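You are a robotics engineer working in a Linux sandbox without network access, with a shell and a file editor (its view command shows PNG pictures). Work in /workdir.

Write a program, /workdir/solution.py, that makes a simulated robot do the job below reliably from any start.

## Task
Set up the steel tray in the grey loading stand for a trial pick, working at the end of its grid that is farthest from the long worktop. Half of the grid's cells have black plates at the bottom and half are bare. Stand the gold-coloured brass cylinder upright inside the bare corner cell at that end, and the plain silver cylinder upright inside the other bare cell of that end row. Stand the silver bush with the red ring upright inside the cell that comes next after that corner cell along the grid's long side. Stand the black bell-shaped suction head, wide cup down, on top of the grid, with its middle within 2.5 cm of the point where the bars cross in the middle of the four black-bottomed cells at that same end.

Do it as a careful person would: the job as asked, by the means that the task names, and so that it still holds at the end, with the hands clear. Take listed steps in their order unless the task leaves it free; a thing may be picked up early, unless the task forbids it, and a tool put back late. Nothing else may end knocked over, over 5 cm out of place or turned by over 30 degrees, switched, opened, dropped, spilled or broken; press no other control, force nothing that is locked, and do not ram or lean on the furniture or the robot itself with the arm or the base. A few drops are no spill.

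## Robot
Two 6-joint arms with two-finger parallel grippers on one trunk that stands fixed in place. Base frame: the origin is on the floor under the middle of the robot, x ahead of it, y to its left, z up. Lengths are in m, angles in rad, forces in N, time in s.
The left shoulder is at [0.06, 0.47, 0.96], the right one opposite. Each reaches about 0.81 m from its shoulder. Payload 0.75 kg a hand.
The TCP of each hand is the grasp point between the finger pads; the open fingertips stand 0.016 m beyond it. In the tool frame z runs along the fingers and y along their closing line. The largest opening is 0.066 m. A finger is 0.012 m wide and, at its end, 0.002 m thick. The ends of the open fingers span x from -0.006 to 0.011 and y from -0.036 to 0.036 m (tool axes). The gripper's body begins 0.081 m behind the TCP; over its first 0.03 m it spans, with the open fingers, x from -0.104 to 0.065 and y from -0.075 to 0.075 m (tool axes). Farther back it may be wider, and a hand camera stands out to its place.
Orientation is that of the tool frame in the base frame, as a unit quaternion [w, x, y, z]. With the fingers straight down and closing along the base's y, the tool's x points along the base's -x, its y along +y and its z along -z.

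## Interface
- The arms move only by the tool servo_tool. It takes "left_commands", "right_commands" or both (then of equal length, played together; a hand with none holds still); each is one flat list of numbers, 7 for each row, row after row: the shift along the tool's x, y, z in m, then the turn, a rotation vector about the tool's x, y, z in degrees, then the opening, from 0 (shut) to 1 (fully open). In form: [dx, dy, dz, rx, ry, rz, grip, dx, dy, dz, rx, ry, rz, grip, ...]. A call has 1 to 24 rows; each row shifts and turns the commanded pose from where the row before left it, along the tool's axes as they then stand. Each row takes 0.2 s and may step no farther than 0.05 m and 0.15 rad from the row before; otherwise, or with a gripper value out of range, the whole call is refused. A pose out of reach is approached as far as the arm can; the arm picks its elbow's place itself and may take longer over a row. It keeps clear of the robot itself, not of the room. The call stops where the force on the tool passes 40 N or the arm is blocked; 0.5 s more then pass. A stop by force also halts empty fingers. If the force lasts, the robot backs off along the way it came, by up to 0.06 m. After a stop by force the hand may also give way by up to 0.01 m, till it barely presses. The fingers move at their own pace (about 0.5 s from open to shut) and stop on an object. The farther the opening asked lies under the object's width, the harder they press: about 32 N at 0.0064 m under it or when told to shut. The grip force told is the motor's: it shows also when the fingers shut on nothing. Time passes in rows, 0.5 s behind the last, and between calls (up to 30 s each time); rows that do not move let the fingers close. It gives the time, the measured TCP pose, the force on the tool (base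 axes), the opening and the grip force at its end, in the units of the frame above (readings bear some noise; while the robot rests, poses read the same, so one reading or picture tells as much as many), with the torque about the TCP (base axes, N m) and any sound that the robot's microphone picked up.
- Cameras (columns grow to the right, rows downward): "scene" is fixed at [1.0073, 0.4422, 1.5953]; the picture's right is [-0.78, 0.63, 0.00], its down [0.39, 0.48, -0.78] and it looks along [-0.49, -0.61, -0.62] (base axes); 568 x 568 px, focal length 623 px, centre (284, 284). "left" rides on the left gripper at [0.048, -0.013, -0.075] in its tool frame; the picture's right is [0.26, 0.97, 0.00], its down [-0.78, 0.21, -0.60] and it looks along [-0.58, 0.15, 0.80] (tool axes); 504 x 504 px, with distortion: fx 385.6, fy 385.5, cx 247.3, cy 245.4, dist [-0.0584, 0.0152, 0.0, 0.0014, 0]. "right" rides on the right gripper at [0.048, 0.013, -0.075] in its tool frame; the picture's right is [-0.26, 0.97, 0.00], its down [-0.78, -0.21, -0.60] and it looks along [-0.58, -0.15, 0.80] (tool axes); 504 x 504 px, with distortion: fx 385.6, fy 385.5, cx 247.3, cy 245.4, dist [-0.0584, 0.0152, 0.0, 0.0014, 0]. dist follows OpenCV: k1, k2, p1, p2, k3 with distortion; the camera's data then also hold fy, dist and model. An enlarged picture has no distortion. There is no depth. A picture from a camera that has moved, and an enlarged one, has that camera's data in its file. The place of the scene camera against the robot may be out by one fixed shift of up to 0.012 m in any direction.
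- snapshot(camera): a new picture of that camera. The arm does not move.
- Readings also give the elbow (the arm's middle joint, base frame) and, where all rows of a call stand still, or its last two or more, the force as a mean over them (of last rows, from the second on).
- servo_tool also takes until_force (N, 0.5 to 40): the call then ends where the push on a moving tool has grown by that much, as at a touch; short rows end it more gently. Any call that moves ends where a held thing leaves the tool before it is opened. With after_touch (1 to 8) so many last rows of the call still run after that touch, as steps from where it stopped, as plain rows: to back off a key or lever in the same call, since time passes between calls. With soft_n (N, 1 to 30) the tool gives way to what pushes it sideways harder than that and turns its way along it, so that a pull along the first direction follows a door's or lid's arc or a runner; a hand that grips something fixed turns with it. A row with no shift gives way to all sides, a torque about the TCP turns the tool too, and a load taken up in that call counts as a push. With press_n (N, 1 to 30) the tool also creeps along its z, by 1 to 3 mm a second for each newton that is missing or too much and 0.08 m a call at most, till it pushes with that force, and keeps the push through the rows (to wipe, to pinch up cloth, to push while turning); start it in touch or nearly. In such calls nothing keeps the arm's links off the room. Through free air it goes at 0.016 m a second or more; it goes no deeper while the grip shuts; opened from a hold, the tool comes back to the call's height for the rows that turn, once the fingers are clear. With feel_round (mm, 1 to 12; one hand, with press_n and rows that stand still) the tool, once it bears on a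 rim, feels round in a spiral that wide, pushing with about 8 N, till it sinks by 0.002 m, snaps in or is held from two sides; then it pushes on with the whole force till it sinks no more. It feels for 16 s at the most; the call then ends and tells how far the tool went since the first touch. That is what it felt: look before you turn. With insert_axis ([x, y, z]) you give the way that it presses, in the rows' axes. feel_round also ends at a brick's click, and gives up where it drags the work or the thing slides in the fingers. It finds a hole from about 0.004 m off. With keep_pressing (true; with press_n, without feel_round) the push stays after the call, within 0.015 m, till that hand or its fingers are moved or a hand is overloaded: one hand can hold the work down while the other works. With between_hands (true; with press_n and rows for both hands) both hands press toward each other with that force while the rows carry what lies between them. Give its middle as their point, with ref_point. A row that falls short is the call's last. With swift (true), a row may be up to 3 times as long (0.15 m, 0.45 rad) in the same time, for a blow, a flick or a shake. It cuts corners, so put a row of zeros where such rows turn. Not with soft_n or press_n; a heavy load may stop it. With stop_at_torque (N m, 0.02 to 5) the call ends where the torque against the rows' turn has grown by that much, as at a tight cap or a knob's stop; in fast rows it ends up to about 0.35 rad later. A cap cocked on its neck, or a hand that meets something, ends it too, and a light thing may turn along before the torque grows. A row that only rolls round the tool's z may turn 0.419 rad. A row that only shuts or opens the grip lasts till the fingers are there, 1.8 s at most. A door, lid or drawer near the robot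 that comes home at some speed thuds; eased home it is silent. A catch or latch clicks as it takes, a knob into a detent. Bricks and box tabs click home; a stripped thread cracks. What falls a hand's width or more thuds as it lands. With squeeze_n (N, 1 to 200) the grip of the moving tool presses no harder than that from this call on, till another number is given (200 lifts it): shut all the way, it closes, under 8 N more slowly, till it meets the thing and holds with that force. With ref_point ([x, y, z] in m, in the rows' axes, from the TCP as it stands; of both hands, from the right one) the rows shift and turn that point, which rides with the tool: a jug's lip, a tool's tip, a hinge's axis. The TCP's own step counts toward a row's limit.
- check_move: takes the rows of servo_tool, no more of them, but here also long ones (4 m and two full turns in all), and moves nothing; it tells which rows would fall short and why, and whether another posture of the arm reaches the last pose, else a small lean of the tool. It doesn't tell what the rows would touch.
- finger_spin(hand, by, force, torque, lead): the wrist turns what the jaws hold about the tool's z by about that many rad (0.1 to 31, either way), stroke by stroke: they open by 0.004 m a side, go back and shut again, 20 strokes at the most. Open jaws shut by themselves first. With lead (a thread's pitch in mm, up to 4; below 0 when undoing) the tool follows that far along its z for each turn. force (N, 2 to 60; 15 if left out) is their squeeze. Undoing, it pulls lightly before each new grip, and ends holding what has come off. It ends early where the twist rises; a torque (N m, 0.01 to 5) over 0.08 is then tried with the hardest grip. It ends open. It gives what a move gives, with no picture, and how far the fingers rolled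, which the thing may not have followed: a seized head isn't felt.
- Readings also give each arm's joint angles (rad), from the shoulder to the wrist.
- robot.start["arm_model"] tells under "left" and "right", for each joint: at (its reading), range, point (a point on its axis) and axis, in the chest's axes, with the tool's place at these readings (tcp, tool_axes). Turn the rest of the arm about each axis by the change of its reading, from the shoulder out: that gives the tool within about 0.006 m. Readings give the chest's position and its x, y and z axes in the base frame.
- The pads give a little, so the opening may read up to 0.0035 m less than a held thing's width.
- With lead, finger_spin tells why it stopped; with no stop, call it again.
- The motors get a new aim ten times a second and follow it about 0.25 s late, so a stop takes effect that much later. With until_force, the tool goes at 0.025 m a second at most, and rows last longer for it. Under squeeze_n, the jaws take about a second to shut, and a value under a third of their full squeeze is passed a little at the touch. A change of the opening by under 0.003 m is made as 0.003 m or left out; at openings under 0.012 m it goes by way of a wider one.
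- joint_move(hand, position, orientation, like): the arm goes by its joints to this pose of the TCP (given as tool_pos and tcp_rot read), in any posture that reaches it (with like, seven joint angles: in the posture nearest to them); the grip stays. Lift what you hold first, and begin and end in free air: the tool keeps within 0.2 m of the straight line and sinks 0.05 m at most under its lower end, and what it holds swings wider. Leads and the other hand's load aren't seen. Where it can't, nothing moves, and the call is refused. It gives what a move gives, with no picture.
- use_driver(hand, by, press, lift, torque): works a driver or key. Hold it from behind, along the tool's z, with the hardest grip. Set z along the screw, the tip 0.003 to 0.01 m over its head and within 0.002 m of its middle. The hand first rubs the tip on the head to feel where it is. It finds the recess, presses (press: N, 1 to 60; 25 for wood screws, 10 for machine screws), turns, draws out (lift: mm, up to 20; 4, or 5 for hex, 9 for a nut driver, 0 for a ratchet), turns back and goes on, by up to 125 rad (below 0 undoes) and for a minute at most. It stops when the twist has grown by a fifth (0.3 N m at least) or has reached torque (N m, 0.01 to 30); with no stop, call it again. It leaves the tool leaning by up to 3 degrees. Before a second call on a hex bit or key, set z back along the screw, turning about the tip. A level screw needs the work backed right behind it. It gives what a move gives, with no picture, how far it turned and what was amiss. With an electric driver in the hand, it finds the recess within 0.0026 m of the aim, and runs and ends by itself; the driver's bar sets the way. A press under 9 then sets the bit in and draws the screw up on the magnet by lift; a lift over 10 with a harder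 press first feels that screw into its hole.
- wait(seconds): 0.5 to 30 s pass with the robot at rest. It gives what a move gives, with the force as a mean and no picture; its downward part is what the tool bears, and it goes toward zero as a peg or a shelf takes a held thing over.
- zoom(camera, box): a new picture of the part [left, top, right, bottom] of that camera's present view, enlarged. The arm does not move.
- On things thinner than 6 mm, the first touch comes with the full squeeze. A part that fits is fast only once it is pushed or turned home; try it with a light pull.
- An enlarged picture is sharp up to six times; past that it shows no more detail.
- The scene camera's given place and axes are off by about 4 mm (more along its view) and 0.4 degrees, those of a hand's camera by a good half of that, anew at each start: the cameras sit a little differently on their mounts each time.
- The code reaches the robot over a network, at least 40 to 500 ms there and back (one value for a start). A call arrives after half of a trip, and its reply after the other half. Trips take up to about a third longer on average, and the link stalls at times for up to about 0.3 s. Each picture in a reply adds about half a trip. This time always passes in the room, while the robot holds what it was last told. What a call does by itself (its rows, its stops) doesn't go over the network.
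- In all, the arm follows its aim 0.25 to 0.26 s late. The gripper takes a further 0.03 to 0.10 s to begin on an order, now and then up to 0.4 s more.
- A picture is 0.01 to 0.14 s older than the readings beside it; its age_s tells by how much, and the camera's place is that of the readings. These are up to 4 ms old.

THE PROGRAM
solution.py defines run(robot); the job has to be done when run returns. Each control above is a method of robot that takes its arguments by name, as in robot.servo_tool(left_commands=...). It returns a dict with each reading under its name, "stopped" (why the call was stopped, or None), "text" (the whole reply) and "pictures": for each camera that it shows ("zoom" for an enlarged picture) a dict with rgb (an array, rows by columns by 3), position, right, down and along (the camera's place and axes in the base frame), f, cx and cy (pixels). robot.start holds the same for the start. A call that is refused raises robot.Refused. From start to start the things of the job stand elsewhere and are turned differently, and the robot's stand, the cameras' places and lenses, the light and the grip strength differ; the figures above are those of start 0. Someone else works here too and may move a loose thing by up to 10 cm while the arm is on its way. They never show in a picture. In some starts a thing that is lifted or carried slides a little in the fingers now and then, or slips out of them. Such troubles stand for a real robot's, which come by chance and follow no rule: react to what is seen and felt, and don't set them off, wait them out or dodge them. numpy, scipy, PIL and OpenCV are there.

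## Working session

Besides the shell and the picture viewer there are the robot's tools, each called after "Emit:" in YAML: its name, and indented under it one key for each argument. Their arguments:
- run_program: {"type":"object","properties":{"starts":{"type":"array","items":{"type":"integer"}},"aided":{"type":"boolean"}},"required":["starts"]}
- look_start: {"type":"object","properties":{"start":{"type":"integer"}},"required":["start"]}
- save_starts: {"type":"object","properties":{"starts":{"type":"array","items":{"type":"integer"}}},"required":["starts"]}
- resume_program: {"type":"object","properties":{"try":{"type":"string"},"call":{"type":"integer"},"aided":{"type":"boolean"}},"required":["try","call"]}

Start 0 reads:
time: 0.0
left_tool_pos: [0.2819, 0.0682, 1.0703]
left_tcp_rot: [-0.002, 0.0, 1.0, 0.005]
left_contact_force: [0.3, -0.6, -0.3]
left_wrist_torque: [-0.01, 0.0, 0.0]
left_gripper_width: 0.066
left_grip_force: 0.1
left_joint angles: [1.066, 0.379, 0.0, 1.014, -0.002, 1.761, 1.065]
left_elbow: [0.1402, 0.3251, 1.2171]
right_tool_pos: [0.3352, -0.2503, 1.0991]
right_tcp_rot: [-0.003, -0.001, 1.0, -0.003]
right_contact_force: [0.2, -0.4, -0.5]
right_wrist_torque: [-0.04, 0.0, 0.03]
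right_gripper_width: 0.066
right_grip_force: 0.1
right_joint angles: [0.674, -0.01, 0.0, 1.452, 0.002, 1.709, 0.672]
right_elbow: [0.104, -0.4351, 1.261]
chest position: [0.0001, -0.0, 0.9601]
chest axes: [[1.0, 0.0, 0.0], [0.0, 1.0, 0.0], [0.0, 0.0, 1.0]]
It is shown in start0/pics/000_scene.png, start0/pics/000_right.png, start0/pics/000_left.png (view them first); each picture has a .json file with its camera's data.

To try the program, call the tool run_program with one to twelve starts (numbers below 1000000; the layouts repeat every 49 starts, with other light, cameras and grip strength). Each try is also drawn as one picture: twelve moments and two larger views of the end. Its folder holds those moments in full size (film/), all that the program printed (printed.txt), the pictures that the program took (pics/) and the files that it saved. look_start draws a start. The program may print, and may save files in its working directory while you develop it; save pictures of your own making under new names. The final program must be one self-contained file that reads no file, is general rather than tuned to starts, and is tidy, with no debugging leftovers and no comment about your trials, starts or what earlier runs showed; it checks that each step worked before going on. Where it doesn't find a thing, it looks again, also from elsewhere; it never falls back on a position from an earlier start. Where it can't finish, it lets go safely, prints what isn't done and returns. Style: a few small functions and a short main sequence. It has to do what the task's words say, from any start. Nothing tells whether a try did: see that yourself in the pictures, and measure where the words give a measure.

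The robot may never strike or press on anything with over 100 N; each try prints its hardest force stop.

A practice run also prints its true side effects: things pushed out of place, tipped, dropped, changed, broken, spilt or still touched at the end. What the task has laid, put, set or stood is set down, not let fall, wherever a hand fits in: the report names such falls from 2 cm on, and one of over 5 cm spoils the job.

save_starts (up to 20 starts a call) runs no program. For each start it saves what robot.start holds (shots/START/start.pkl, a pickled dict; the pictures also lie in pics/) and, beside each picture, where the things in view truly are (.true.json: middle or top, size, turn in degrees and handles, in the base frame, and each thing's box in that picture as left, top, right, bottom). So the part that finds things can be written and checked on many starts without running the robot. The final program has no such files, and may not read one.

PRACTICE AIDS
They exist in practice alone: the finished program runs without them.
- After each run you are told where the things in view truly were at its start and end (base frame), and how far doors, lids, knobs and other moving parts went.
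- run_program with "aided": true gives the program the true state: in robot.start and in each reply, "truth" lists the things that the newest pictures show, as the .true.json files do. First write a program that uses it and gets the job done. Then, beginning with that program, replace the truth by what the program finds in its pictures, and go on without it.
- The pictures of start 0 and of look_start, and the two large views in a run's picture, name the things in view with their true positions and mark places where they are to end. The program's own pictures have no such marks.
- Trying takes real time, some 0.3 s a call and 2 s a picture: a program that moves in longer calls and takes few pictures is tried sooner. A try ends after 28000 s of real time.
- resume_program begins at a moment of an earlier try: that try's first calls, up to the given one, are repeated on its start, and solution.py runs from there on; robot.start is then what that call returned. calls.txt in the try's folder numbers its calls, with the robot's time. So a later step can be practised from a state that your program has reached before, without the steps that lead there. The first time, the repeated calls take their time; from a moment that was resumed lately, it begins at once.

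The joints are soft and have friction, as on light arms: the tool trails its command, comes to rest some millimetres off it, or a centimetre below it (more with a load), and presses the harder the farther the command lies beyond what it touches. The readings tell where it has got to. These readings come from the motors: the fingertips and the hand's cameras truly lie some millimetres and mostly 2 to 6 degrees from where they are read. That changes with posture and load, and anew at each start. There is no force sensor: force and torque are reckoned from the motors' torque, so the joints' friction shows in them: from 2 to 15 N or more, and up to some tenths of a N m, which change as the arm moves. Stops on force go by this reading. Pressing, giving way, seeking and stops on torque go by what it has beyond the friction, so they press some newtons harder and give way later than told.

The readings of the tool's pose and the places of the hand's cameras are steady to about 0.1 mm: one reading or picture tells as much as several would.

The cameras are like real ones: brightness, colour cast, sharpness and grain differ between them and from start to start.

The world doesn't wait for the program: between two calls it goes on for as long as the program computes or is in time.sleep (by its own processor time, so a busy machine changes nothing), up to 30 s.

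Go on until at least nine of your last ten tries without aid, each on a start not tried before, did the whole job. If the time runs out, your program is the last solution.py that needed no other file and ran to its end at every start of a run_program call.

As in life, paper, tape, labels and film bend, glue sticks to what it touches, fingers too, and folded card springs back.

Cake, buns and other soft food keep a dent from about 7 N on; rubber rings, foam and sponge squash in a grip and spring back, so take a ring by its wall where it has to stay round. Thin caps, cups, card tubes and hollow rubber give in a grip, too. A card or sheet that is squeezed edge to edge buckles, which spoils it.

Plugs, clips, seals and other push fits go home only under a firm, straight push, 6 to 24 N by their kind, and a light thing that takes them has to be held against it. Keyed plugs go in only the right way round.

```bash
cd /workdir; ls -laR . | head -50; cat start0/pics/*.json; nproc; free -g; python3 -V
```

```text
.:
total 16
drwxr-xr-x  4 agent agent 4096 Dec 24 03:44 .
drwxr-xr-x 22 root  root  4096 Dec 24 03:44 ..
drwxr-xr-x  2 agent agent 4096 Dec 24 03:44 pics
drwxr-xr-x  3 agent agent 4096 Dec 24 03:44 start0

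./pics:
total 8
drwxr-xr-x 2 agent agent 4096 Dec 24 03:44 .
drwxr-xr-x 4 agent agent 4096 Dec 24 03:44 ..

./start0:
total 12
drwxr-xr-x 3 agent agent 4096 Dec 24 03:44 .
drwxr-xr-x 4 agent agent 4096 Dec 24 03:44 ..
drwxr-xr-x 2 agent agent 4096 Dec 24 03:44 pics

./start0/pics:
total 1116
drwxr-xr-x 2 agent agent   4096 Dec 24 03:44 .
drwxr-xr-x 3 agent agent   4096 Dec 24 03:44 ..
-rw-r--r-- 1 agent agent    271 Jan  1  1970 000_left.json
-rw-r--r-- 1 agent agent 325363 Jan  1  1970 000_left.png
-rw-r--r-- 1 agent agent    275 Jan  1  1970 000_right.json
-rw-r--r-- 1 agent agent 356244 Jan  1  1970 000_right.png
-rw-r--r-- 1 agent agent    197 Jan  1  1970 000_scene.json
-rw-r--r-- 1 agent agent 434888 Jan  1  1970 000_scene.png
{"position": [0.2343, 0.0545, 1.1462], "right": [-0.255, 0.9669, 0.0128], "down": [0.7783, 0.1975, 0.596], "along": [0.5737, 0.1619, -0.8029], "f": 385.6, "cx": 247.3, "cy": 245.4, "fy": 385.5, "dist": [-0.0584, 0.0152, 0.0, 0.0014, 0], "model": "radial", "age_s": 0.043}{"position": [0.2894, -0.2378, 1.1742], "right": [0.2554, 0.9668, -0.0058], "down": [0.7802, -0.2026, 0.5918], "along": [0.571, -0.1557, -0.8061], "f": 385.6, "cx": 247.3, "cy": 245.4, "fy": 385.5, "dist": [-0.0584, 0.0152, 0.0, 0.0014, 0], "model": "radial", "age_s": 0.043}{"position": [1.0073, 0.4422, 1.5953], "right": [-0.7791, 0.627, 0.0], "down": [0.3902, 0.4848, -0.7828], "along": [-0.4908, -0.6098, -0.6223], "f": 622.6, "cx": 284.0, "cy": 284.0, "age_s": 0.053}2
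               total        used        free      shared  buff/cache   available
Mem:               3           0           3           0           0           3
Swap:              0           0           0
Python 3.13.15
```

View /workdir/start0/pics/000_scene.png

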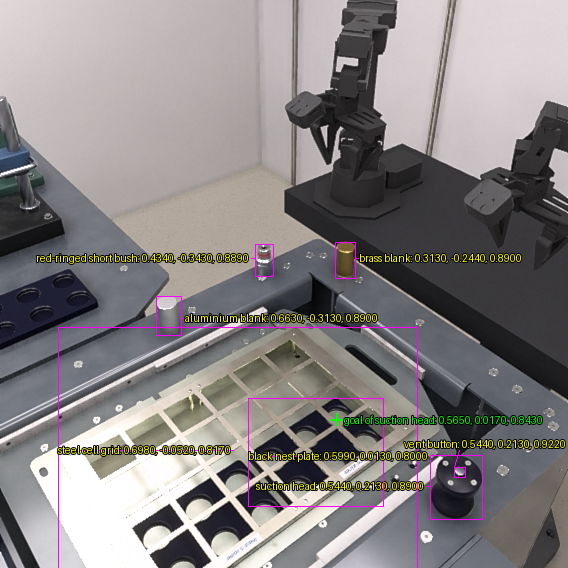

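View /workdir/start0/pics/000_right.png

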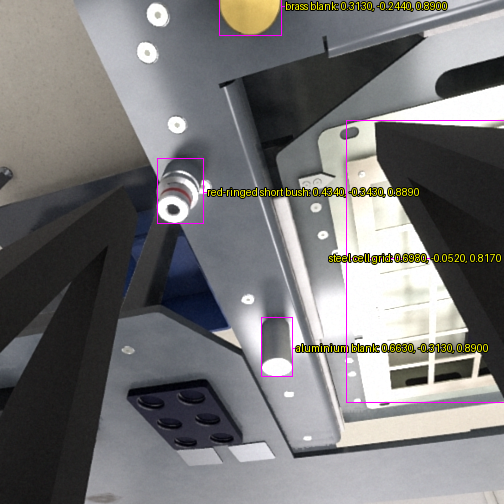

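View /workdir/start0/pics/000_left.png

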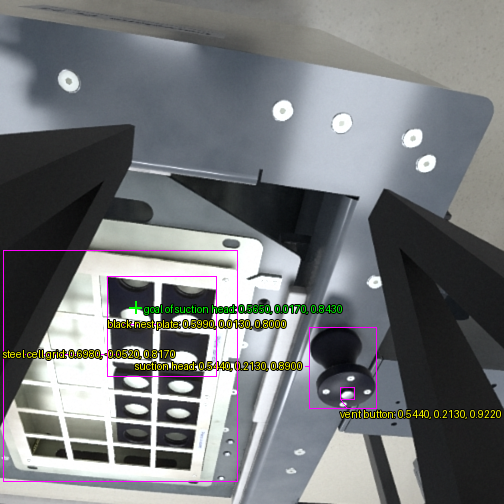

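Emit:
save_starts:
  starts: [0,1,2,3,4,5,6,7,8,9,10,11,12,13,14,15,16,17,18,19]

```text
shots/0: start.pkl, pics/000_scene.true.json, pics/000_right.true.json, pics/000_left.true.json
shots/1: start.pkl, pics/000_scene.true.json, pics/000_right.true.json, pics/000_left.true.json
shots/2: start.pkl, pics/000_scene.true.json, pics/000_right.true.json, pics/000_left.true.json
shots/3: start.pkl, pics/000_scene.true.json, pics/000_right.true.json, pics/000_left.true.json
shots/4: start.pkl, pics/000_scene.true.json, pics/000_right.true.json, pics/000_left.true.json
shots/5: start.pkl, pics/000_scene.true.json, pics/000_right.true.json, pics/000_left.true.json
shots/6: start.pkl, pics/000_scene.true.json, pics/000_right.true.json, pics/000_left.true.json
shots/7: start.pkl, pics/000_scene.true.json, pics/000_right.true.json, pics/000_left.true.json
shots/8: start.pkl, pics/000_scene.true.json, pics/000_right.true.json, pics/000_left.true.json
shots/9: start.pkl, pics/000_scene.true.json, pics/000_right.true.json, pics/000_left.true.json
shots/10: start.pkl, pics/000_scene.true.json, pics/000_right.true.json, pics/000_left.true.json
shots/11: start.pkl, pics/000_scene.true.json, pics/000_right.true.json, pics/000_left.true.json
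shots/12: start.pkl, pics/000_scene.true.json, pics/000_right.true.json, pics/000_left.true.json
shots/13: start.pkl, pics/000_scene.true.json, pics/000_right.true.json, pics/000_left.true.json
shots/14: start.pkl, pics/000_scene.true.json, pics/000_right.true.json, pics/000_left.true.json
shots/15: start.pkl, pics/000_scene.true.json, pics/000_right.true.json, pics/000_left.true.json
shots/16: start.pkl, pics/000_scene.true.json, pics/000_right.true.json, pics/000_left.true.json
shots/17: start.pkl, pics/000_scene.true.json, pics/000_right.true.json, pics/000_left.true.json
shots/18: start.pkl, pics/000_scene.true.json, pics/000_right.true.json, pics/000_left.true.json
shots/19: start.pkl, pics/000_scene.true.json, pics/000_right.true.json, pics/000_left.true.json
```

```bash
cd /workdir; ls -R shots | head -40; cat shots/0/pics/*scene*.true.json; pip list 2>/dev/null
```

```text
shots:
0
1
10
11
12
13
14
15
16
17
18
19
2
3
4
5
6
7
8
9

shots/0:
pics
start.pkl

shots/0/pics:
000_left.json
000_left.png
000_left.true.json
000_right.json
000_right.png
000_right.true.json
000_scene.json
000_scene.png
000_scene.true.json

shots/1:
pics
start.pkl
{"time_s": 0.0, "things": [{"name": "red-ringed short bush", "centre": [0.434, -0.343, 0.889], "size": [0.035, 0.035, 0.057], "yaw": 173.0, "tilt": 0, "foot_top_z": [0.86, 0.917], "box": [255, 244, 273, 276]}, {"name": "aluminium blank", "centre": [0.663, -0.313, 0.89], "size": [0.035, 0.035, 0.06], "yaw": 127.0, "tilt": 0, "foot_top_z": [0.86, 0.92], "box": [156, 296, 181, 335]}, {"name": "brass blank", "centre": [0.313, -0.244, 0.89], "size": [0.035, 0.035, 0.06], "yaw": -85.0, "tilt": 0, "foot_top_z": [0.86, 0.92], "box": [335, 242, 355, 278]}, {"name": "suction head", "centre": [0.544, 0.213, 0.89], "size": [0.057, 0.057, 0.06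], "yaw": 63.0, "tilt": 0, "foot_top_z": [0.86, 0.92], "box": [430, 455, 482, 519]}, {"name": "steel cell grid", "centre": [0.698, -0.052, 0.817], "size": [0.29, 0.448, 0.045], "yaw": 90.0, "tilt": 0, "foot_top_z": [0.795, 0.84], "box": [58, 327, 417, 568]}, {"name": "vent button", "centre": [0.544, 0.213, 0.922], "handles": [[0.544, 0.213, 0.925]], "moves": "slides", "axis": [0.0, 0.0, -1.0], "now": -0.0, "shut_open": [0.0, 0.003], "box": [454, 467, 465, 477]}, {"name": "black nest plate", "centre": [0.599, 0.013, 0.8], "size": [0.127, 0.185, 0.01], "yaw": 90.0, "tilt": 0, "foot_top_z": [0.795, 0.805], "box": [248, 398, 383, 506]}]}
```

Emit:
save_starts:
  starts: [20,21,22,23,24,25,26,27,28,29,30,31,32,33,34,35,36,37,38,39]

```text
shots/20: start.pkl, pics/000_scene.true.json, pics/000_right.true.json, pics/000_left.true.json
shots/21: start.pkl, pics/000_scene.true.json, pics/000_right.true.json, pics/000_left.true.json
shots/22: start.pkl, pics/000_scene.true.json, pics/000_right.true.json, pics/000_left.true.json
shots/23: start.pkl, pics/000_scene.true.json, pics/000_right.true.json, pics/000_left.true.json
shots/24: start.pkl, pics/000_scene.true.json, pics/000_right.true.json, pics/000_left.true.json
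shots/25: start.pkl, pics/000_scene.true.json, pics/000_right.true.json, pics/000_left.true.json
shots/26: start.pkl, pics/000_scene.true.json, pics/000_right.true.json, pics/000_left.true.json
shots/27: start.pkl, pics/000_scene.true.json, pics/000_right.true.json, pics/000_left.true.json
shots/28: start.pkl, pics/000_scene.true.json, pics/000_right.true.json, pics/000_left.true.json
shots/29: start.pkl, pics/000_scene.true.json, pics/000_right.true.json, pics/000_left.true.json
shots/30: start.pkl, pics/000_scene.true.json, pics/000_right.true.json, pics/000_left.true.json
shots/31: start.pkl, pics/000_scene.true.json, pics/000_right.true.json, pics/000_left.true.json
shots/32: start.pkl, pics/000_scene.true.json, pics/000_right.true.json, pics/000_left.true.json
shots/33: start.pkl, pics/000_scene.true.json, pics/000_right.true.json, pics/000_left.true.json
shots/34: start.pkl, pics/000_scene.true.json, pics/000_right.true.json, pics/000_left.true.json
shots/35: start.pkl, pics/000_scene.true.json, pics/000_right.true.json, pics/000_left.true.json
shots/36: start.pkl, pics/000_scene.true.json, pics/000_right.true.json, pics/000_left.true.json
shots/37: start.pkl, pics/000_scene.true.json, pics/000_right.true.json, pics/000_left.true.json
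shots/38: start.pkl, pics/000_scene.true.json, pics/000_right.true.json, pics/000_left.true.json
shots/39: start.pkl, pics/000_scene.true.json, pics/000_right.true.json, pics/000_left.true.json
```

Emit:
save_starts:
  starts: [40,41,42,43,44,45,46,47,48]

```text
shots/40: start.pkl, pics/000_scene.true.json, pics/000_right.true.json, pics/000_left.true.json
shots/41: start.pkl, pics/000_scene.true.json, pics/000_right.true.json, pics/000_left.true.json
shots/42: start.pkl, pics/000_scene.true.json, pics/000_right.true.json, pics/000_left.true.json
shots/43: start.pkl, pics/000_scene.true.json, pics/000_right.true.json, pics/000_left.true.json
shots/44: start.pkl, pics/000_scene.true.json, pics/000_right.true.json, pics/000_left.true.json
shots/45: start.pkl, pics/000_scene.true.json, pics/000_right.true.json, pics/000_left.true.json
shots/46: start.pkl, pics/000_scene.true.json, pics/000_right.true.json, pics/000_left.true.json
shots/47: start.pkl, pics/000_scene.true.json, pics/000_right.true.json, pics/000_left.true.json
shots/48: start.pkl, pics/000_scene.true.json, pics/000_right.true.json, pics/000_left.true.json
```

```bash
cd /workdir; python3 -c "
import pickle, json
s=pickle.load(open('shots/0/start.pkl','rb'))
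for k,v in s.items():
    if k=='pictures':
        for c,p in v.items():
            print(c,{a:(b.shape if hasattr(b,'shape') and a=='rgb' else b) for a,b in p.items()})
    else: print(k,repr(v))
import cv2, scipy, numpy; print(cv2.__version__, scipy.__version__, numpy.__version__)
"; python3 -c "import matplotlib; print(matplotlib.__version__)"; python3 -c "import sklearn"; python3 -c "import torch"; which gcc
```

```text
stopped None
text 'time: 0.0\nleft_tool_pos: [0.2819, 0.0682, 1.0703]\nleft_tcp_rot: [-0.002, 0.0, 1.0, 0.005]\nleft_contact_force: [0.3, -0.6, -0.3]\nleft_wrist_torque: [-0.01, 0.0, 0.0]\nleft_gripper_width: 0.066\nleft_grip_force: 0.1\nleft_joint angles: [1.066, 0.379, 0.0, 1.014, -0.002, 1.761, 1.065]\nleft_elbow: [0.1402, 0.3251, 1.2171]\nright_tool_pos: [0.3352, -0.2503, 1.0991]\nright_tcp_rot: [-0.003, -0.001, 1.0, -0.003]\nright_contact_force: [0.2, -0.4, -0.5]\nright_wrist_torque: [-0.04, 0.0, 0.03]\nright_gripper_width: 0.066\nright_grip_force: 0.1\nright_joint angles: [0.674, -0.01, 0.0, 1.452, 0.002, 1.709, 0.672]\nright_elbow: [0.104, -0.4351, 1.261]\nchest position: [0.0001, -0.0, 0.9601]\nchest axes: [[1.0, 0.0, 0.0], [0.0, 1.0, 0.0], [0.0, 0.0, 1.0]]'
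time 0.0
left_tool_pos [0.2819, 0.0682, 1.0703]
left_tcp_rot [-0.002, 0.0, 1.0, 0.005]
left_contact_force [0.3, -0.6, -0.3]
left_wrist_torque [-0.01, 0.0, 0.0]
left_gripper_width 0.066
left_grip_force 0.1
left_joint angles [1.066, 0.379, 0.0, 1.014, -0.002, 1.761, 1.065]
left_elbow [0.1402, 0.3251, 1.2171]
right_tool_pos [0.3352, -0.2503, 1.0991]
right_tcp_rot [-0.003, -0.001, 1.0, -0.003]
right_contact_force [0.2, -0.4, -0.5]
right_wrist_torque [-0.04, 0.0, 0.03]
right_gripper_width 0.066
right_grip_force 0.1
right_joint angles [0.674, -0.01, 0.0, 1.452, 0.002, 1.709, 0.672]
right_elbow [0.104, -0.4351, 1.261]
chest position [0.0001, -0.0, 0.9601]
chest axes [[1.0, 0.0, 0.0], [0.0, 1.0, 0.0], [0.0, 0.0, 1.0]]
scene {'position': array([1.0073, 0.4422, 1.5953]), 'right': array([-0.7791,  0.627 ,  0.    ]), 'down': array([ 0.3902,  0.4848, -0.7828]), 'along': array([-0.4908, -0.6098, -0.6223]), 'f': 622.6, 'cx': 284.0, 'cy': 284.0, 'age_s': 0.053, 'rgb': (568, 568, 3)}
right {'position': array([ 0.2894, -0.2378,  1.1742]), 'right': array([ 0.2554,  0.9668, -0.0058]), 'down': array([ 0.7802, -0.2026,  0.5918]), 'along': array([ 0.571 , -0.1557, -0.8061]), 'f': 385.6, 'cx': 247.3, 'cy': 245.4, 'fy': 385.5, 'dist': array([-0.0584,  0.0152,  0.    ,  0.0014,  0.    ]), 'model': 'radial', 'age_s': 0.043, 'rgb': (504, 504, 3)}
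left {'position': array([0.2343, 0.0545, 1.1462]), 'right': array([-0.255 ,  0.9669,  0.0128]), 'down': array([0.7783, 0.1975, 0.596 ]), 'along': array([ 0.5737,  0.1619, -0.8029]), 'f': 385.6, 'cx': 247.3, 'cy': 245.4, 'fy': 385.5, 'dist': array([-0.0584,  0.0152,  0.    ,  0.0014,  0.    ]), 'model': 'radial', 'age_s': 0.043, 'rgb': (504, 504, 3)}
arm_model {'left': {'at': [1.06692, 0.37804, 0.0, 1.01404, -0.00122, 1.76104, 1.06552], 'range': [[-3.05433, 3.05433], [-1.81514, 1.22173], [0.0, 0.0], [0.03491, 3.10669], [-3.05433, 3.05433], [-1.8326, 2.19911], [-3.05433, 3.05433]], 'point': [[0.06, 0.47, -0.0481], [0.06, 0.47, 0.0], [0.06, 0.47, 0.0], [0.1402, 0.3246, 0.2568], [0.2352, 0.1522, 0.2924], [0.2828, 0.066, 0.3101], [0.2823, 0.0672, 0.2054]], 'axis': [[0.0, 0.0, -1.0], [0.8757, 0.4829, 0.0], [0.0, 0.0, 0.0], [0.8757, 0.4829, 0.0], [-0.4752, 0.8617, -0.1777], [0.8756, 0.4831, 0.0013], [0.0045, -0.0108, 0.9999]], 'slides': [False, False, False, False, False, False, False], 'tcp': [0.2819, 0.0682, 0.1104], 'tool_axes': [[-1.0, 0.0003, 0.0037], [0.0003, 0.9999, 0.0108], [-0.0037, 0.0108, -0.9999]]}, 'right': {'at': [0.67352, -0.00977, 0.0, 1.45211, 0.00087, 1.70833, 0.67178], 'range': [[-3.05433, 3.05433], [-1.81514, 1.22173], [0.0, 0.0], [0.03491, 3.10669], [-3.05433, 3.05433], [-1.8326, 2.19911], [-3.05433, 3.05433]], 'point': [[0.06, -0.47, -0.048], [0.06, -0.47, 0.0], [0.06, -0.47, 0.0], [0.1043, -0.4347, 0.3006], [0.2593, -0.3109, 0.3262], [0.3368, -0.2491, 0.339], [0.336, -0.2496, 0.2342]], 'axis': [[0.0, 0.0, 1.0], [-0.6238, 0.7816, 0.0], [0.0, 0.0, 0.0], [-0.6238, 0.7816, 0.0], [0.7752, 0.6186, 0.128], [-0.6239, 0.7815, 0.0009], [-0.0078, -0.0051, -1.0]], 'slides': [False, False, False, False, False, False, False], 'tcp': [0.3353, -0.2501, 0.1392], 'tool_axes':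 [[-1.0, -0.0011, 0.007], [-0.0011, 1.0, -0.0051], [-0.007, -0.0051, -1.0]]}}
4.12.0 1.16.1 2.3.5Traceback (most recent call last):
  File "<string>", line 1, in <module>
    import matplotlib; print(matplotlib.__version__)
    ^^^^^^^^^^^^^^^^^
ModuleNotFoundError: No module named 'matplotlib'
Traceback (most recent call last):
  File "<string>", line 1, in <module>
    import sklearn
ModuleNotFoundError: No module named 'sklearn'
Traceback (most recent call last):
  File "<string>", line 1, in <module>
    import torch
ModuleNotFoundError: No module named 'torch'
which: no gcc in (/usr/local/sbin:/usr/local/bin:/usr/sbin:/usr/bin:/sbin:/bin)
```

```bash
cd /workdir; mkdir -p dev view; cat > dev/common.py <<'E'
import pickle, json, glob, numpy as np, cv2
def load(i):
    return pickle.load(open(f'/workdir/shots/{i}/start.pkl','rb'))
def truth(i):
    T={}
    for c in ('scene','left','right'):
        for t in json.load(open(f'/workdir/shots/{i}/pics/000_{c}.true.json'))['things']:
            T.setdefault(t['name'],dict(t,boxes={}))['boxes'][c]=t.get('box')
    return T
def sheet(ims,cols,path,labels=None):
    h=max(i.shape[0] for i in ims); w=max(i.shape[1] for i in ims)
    rows=(len(ims)+cols-1)//cols
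    S=np.zeros((rows*h,cols*w,3),np.uint8)
    for k,im in enumerate(ims):
        im=np.ascontiguousarray(im).copy()
        if im.ndim==2: im=np.dstack([im]*3)
        if labels is not None: cv2.putText(im,str(labels[k]),(3,16),cv2.FONT_HERSHEY_SIMPLEX,0.55,(255,0,0),2)
        r,c=divmod(k,cols); S[r*h:r*h+im.shape[0],c*w:c*w+im.shape[1]]=im
    cv2.imwrite(path,S[...,::-1])
E
cd dev; python3 -c "
from common import *
names=set()
for i in range(49):
    T=truth(i); s=load(i); names|=set(T)
    def f(n): 
        t=T.get(n); return '%6.3f %6.3f %5.3f'%tuple(t['centre']) if t else '        --         '
    print(i,'G',f('steel cell grid'),T['steel cell grid']['yaw'],'| P',f('black nest plate'),'| br',f('brass blank'),'| al',f('aluminium blank'),'| bu',f('red-ringed short bush'),'| su',f('suction head'))
print(names)
for k in range(0,48,12):
    sheet([load(i)['pictures']['scene']['rgb'] for i in range(k,k+12)],4,f'../view/scene{k}.png',range(k,k+12))
"
```

```text
0 G  0.698 -0.052 0.817 90.0 | P  0.599  0.013 0.800 | br  0.313 -0.244 0.890 | al  0.663 -0.313 0.890 | bu  0.434 -0.343 0.889 | su  0.544  0.213 0.890
1 G  0.698 -0.052 0.817 90.0 | P  0.599  0.013 0.800 | br  0.340 -0.289 0.890 | al  0.695 -0.295 0.890 | bu  0.496 -0.329 0.889 | su  0.537  0.207 0.890
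2 G  0.698 -0.002 0.817 90.0 | P  0.599  0.063 0.800 | br  0.350 -0.233 0.890 | al  0.583 -0.301 0.890 | bu  0.445 -0.296 0.889 | su  0.535  0.265 0.890
3 G  0.748 -0.002 0.817 90.0 | P         --          | br  0.433 -0.262 0.890 | al  0.573 -0.281 0.890 | bu  0.500 -0.239 0.889 | su  0.519  0.257 0.890
4 G  0.698 -0.002 0.817 90.0 | P  0.599  0.063 0.800 | br  0.314 -0.271 0.890 | al  0.539 -0.271 0.890 | bu  0.438 -0.261 0.889 | su  0.597  0.273 0.890
5 G  0.698  0.048 0.817 90.0 | P  0.599  0.113 0.800 | br  0.412 -0.212 0.890 | al  0.672 -0.218 0.890 | bu  0.498 -0.204 0.889 | su  0.558  0.336 0.890
6 G  0.698  0.049 0.817 90.0 | P  0.599  0.114 0.800 | br  0.336 -0.102 0.890 | al  0.555 -0.189 0.890 | bu  0.612 -0.244 0.889 | su  0.423  0.318 0.890
7 G  0.748 -0.001 0.817 90.0 | P         --          | br  0.416 -0.247 0.890 | al  0.650 -0.246 0.890 | bu  0.528 -0.253 0.889 | su  0.579  0.264 0.890
8 G  0.748 -0.002 0.817 90.0 | P         --          | br  0.366 -0.221 0.890 | al  0.592 -0.279 0.890 | bu  0.506 -0.277 0.889 | su  0.551  0.279 0.890
9 G  0.748 -0.001 0.817 90.0 | P         --          | br  0.433 -0.295 0.890 | al  0.662 -0.299 0.890 | bu  0.498 -0.243 0.889 | su  0.562  0.258 0.890
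10 G  0.698 -0.001 0.817 90.0 | P  0.599  0.064 0.800 | br  0.304 -0.280 0.890 | al  0.658 -0.293 0.890 | bu  0.482 -0.276 0.889 | su  0.468  0.256 0.890
11 G  0.698 -0.002 0.817 90.0 | P  0.599  0.063 0.800 | br  0.343 -0.162 0.890 | al  0.508 -0.297 0.890 | bu  0.418 -0.277 0.889 | su  0.470  0.286 0.890
12 G  0.698 -0.002 0.817 90.0 | P  0.599  0.063 0.800 | br  0.390 -0.284 0.890 | al  0.658 -0.262 0.890 | bu  0.486 -0.249 0.889 | su  0.479  0.284 0.890
13 G  0.698 -0.001 0.817 90.0 | P  0.599  0.064 0.800 | br  0.345 -0.273 0.890 | al  0.642 -0.282 0.890 | bu  0.503 -0.273 0.889 | su  0.419  0.274 0.890
14 G  0.698 -0.001 0.817 90.0 | P  0.599  0.064 0.800 | br  0.307 -0.275 0.890 | al  0.660 -0.276 0.890 | bu  0.576 -0.281 0.889 | su  0.542  0.253 0.890
15 G  0.698 -0.052 0.817 90.0 | P  0.599  0.013 0.800 | br  0.351 -0.311 0.890 | al  0.673 -0.342 0.890 | bu  0.412 -0.344 0.889 | su  0.526  0.215 0.890
16 G  0.698 -0.001 0.817 90.0 | P  0.599  0.064 0.800 | br  0.304 -0.278 0.890 | al  0.522 -0.278 0.890 | bu  0.387 -0.252 0.889 | su  0.517  0.277 0.890
17 G  0.748 -0.001 0.817 90.0 | P         --          | br  0.405 -0.274 0.890 | al  0.559 -0.240 0.890 | bu  0.506 -0.275 0.889 | su  0.537  0.284 0.890
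18 G  0.698  0.049 0.817 90.0 | P  0.599  0.114 0.800 | br  0.390 -0.225 0.890 | al  0.557 -0.206 0.890 | bu  0.497 -0.249 0.889 | su  0.531  0.305 0.890
19 G  0.698 -0.002 0.817 90.0 | P  0.599  0.063 0.800 | br  0.431 -0.252 0.890 | al  0.708 -0.277 0.890 | bu  0.506 -0.284 0.889 | su  0.489  0.281 0.890
20 G  0.698 -0.001 0.817 90.0 | P  0.599  0.064 0.800 | br  0.369 -0.285 0.890 | al  0.617 -0.263 0.890 | bu  0.500 -0.285 0.889 | su  0.482  0.253 0.890
21 G  0.698 -0.001 0.817 90.0 | P  0.599  0.064 0.800 | br  0.416 -0.289 0.890 | al  0.677 -0.279 0.890 | bu  0.495 -0.285 0.889 | su  0.520  0.281 0.890
22 G  0.698 -0.002 0.817 90.0 | P  0.599  0.063 0.800 | br  0.343 -0.249 0.890 | al  0.642 -0.242 0.890 | bu  0.559 -0.247 0.889 | su  0.402  0.260 0.890
23 G  0.698 -0.001 0.817 90.0 | P  0.599  0.064 0.800 | br  0.339 -0.256 0.890 | al  0.507 -0.265 0.890 | bu  0.440 -0.287 0.889 | su  0.458  0.253 0.890
24 G  0.698 -0.052 0.817 90.0 | P  0.599  0.013 0.800 | br  0.312 -0.209 0.890 | al  0.608 -0.341 0.890 | bu  0.475 -0.296 0.889 | su  0.477  0.220 0.890
25 G  0.698 -0.002 0.817 90.0 | P  0.599  0.063 0.800 | br  0.338 -0.174 0.890 | al  0.643 -0.239 0.890 | bu  0.413 -0.274 0.889 | su  0.533  0.268 0.890
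26 G  0.698 -0.001 0.817 90.0 | P  0.599  0.064 0.800 | br  0.345 -0.203 0.890 | al  0.514 -0.251 0.890 | bu  0.426 -0.291 0.889 | su  0.430  0.247 0.890
27 G  0.698 -0.002 0.817 90.0 | P  0.599  0.063 0.800 | br  0.378 -0.251 0.890 | al  0.539 -0.265 0.890 | bu  0.479 -0.251 0.889 | su  0.470  0.288 0.890
28 G  0.698 -0.002 0.817 90.0 | P  0.599  0.063 0.800 | br  0.408 -0.261 0.890 | al  0.627 -0.268 0.890 | bu  0.483 -0.270 0.889 | su  0.494  0.275 0.890
29 G  0.698 -0.001 0.817 90.0 | P  0.599  0.064 0.800 | br  0.314 -0.173 0.890 | al  0.646 -0.266 0.890 | bu  0.500 -0.299 0.889 | su  0.566  0.249 0.890
30 G  0.698 -0.002 0.817 90.0 | P  0.599  0.063 0.800 | br  0.290 -0.282 0.890 | al  0.653 -0.300 0.890 | bu  0.432 -0.250 0.889 | su  0.564  0.271 0.890
31 G  0.698 -0.052 0.817 90.0 | P  0.599  0.013 0.800 | br  0.358 -0.302 0.890 | al  0.684 -0.316 0.890 | bu  0.507 -0.297 0.889 | su  0.521  0.210 0.890
32 G  0.698 -0.001 0.817 90.0 | P  0.599  0.064 0.800 | br  0.319 -0.231 0.890 | al  0.642 -0.268 0.890 | bu  0.545 -0.247 0.889 | su  0.478  0.284 0.890
33 G  0.698  0.048 0.817 90.0 | P  0.599  0.113 0.800 | br  0.303 -0.132 0.890 | al  0.530 -0.204 0.890 | bu  0.377 -0.229 0.889 | su  0.571  0.314 0.890
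34 G  0.698 -0.002 0.817 90.0 | P  0.599  0.063 0.800 | br  0.335 -0.240 0.890 | al  0.702 -0.299 0.890 | bu  0.458 -0.239 0.889 | su  0.482  0.270 0.890
35 G  0.698  0.048 0.817 90.0 | P  0.599  0.113 0.800 | br  0.290 -0.112 0.890 | al  0.662 -0.231 0.890 | bu  0.343 -0.174 0.889 | su  0.400  0.303 0.890
36 G  0.748 -0.001 0.817 90.0 | P         --          | br  0.351 -0.282 0.890 | al  0.654 -0.258 0.890 | bu  0.537 -0.281 0.889 | su  0.472  0.256 0.890
37 G  0.698 -0.052 0.817 90.0 | P  0.599  0.013 0.800 | br  0.328 -0.232 0.890 | al  0.569 -0.339 0.890 | bu  0.347 -0.309 0.889 | su  0.553  0.207 0.890
38 G  0.698 -0.002 0.817 90.0 | P  0.599  0.063 0.800 | br  0.325 -0.171 0.890 | al  0.670 -0.300 0.890 | bu  0.608 -0.242 0.889 | su  0.495  0.263 0.890
39 G  0.698 -0.001 0.817 90.0 | P  0.599  0.064 0.800 | br  0.355 -0.294 0.890 | al  0.526 -0.295 0.890 | bu  0.446 -0.268 0.889 | su  0.495  0.285 0.890
40 G  0.698 -0.052 0.817 90.0 | P  0.599  0.013 0.800 | br  0.301 -0.329 0.890 | al  0.613 -0.349 0.890 | bu  0.393 -0.313 0.889 | su  0.557  0.224 0.890
41 G  0.698 -0.001 0.817 90.0 | P  0.599  0.064 0.800 | br  0.359 -0.284 0.890 | al  0.691 -0.297 0.890 | bu  0.551 -0.296 0.889 | su  0.437  0.252 0.890
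42 G  0.698 -0.052 0.817 90.0 | P  0.599  0.013 0.800 | br  0.334 -0.267 0.890 | al  0.601 -0.306 0.890 | bu  0.486 -0.328 0.889 | su  0.568  0.222 0.890
43 G  0.698 -0.002 0.817 90.0 | P  0.599  0.063 0.800 | br  0.296 -0.220 0.890 | al  0.616 -0.249 0.890 | bu  0.446 -0.260 0.889 | su  0.521  0.263 0.890
44 G  0.698 -0.002 0.817 90.0 | P  0.599  0.063 0.800 | br  0.393 -0.284 0.890 | al  0.675 -0.291 0.890 | bu  0.504 -0.296 0.889 | su  0.563  0.244 0.890
45 G  0.698 -0.002 0.817 90.0 | P  0.599  0.063 0.800 | br  0.318 -0.225 0.890 | al  0.704 -0.266 0.890 | bu  0.491 -0.272 0.889 | su  0.550  0.270 0.890
46 G  0.698 -0.002 0.817 90.0 | P  0.599  0.063 0.800 | br  0.374 -0.299 0.890 | al  0.669 -0.275 0.890 | bu  0.346 -0.226 0.889 | su  0.443  0.250 0.890
47 G  0.698 -0.002 0.817 90.0 | P  0.599  0.063 0.800 | br  0.391 -0.246 0.890 | al  0.649 -0.259 0.890 | bu  0.515 -0.263 0.889 | su  0.517  0.268 0.890
48 G  0.698 -0.002 0.817 90.0 | P  0.599  0.063 0.800 | br  0.405 -0.290 0.890 | al  0.660 -0.271 0.890 | bu  0.510 -0.296 0.889 | su  0.473  0.262 0.890
{'suction head', 'black nest plate', 'steel cell grid', 'brass blank', 'first inner open grid cell', 'first outer open grid cell', 'vent button', 'second outer open grid cell', 'red-ringed short bush', 'aluminium blank'}
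```

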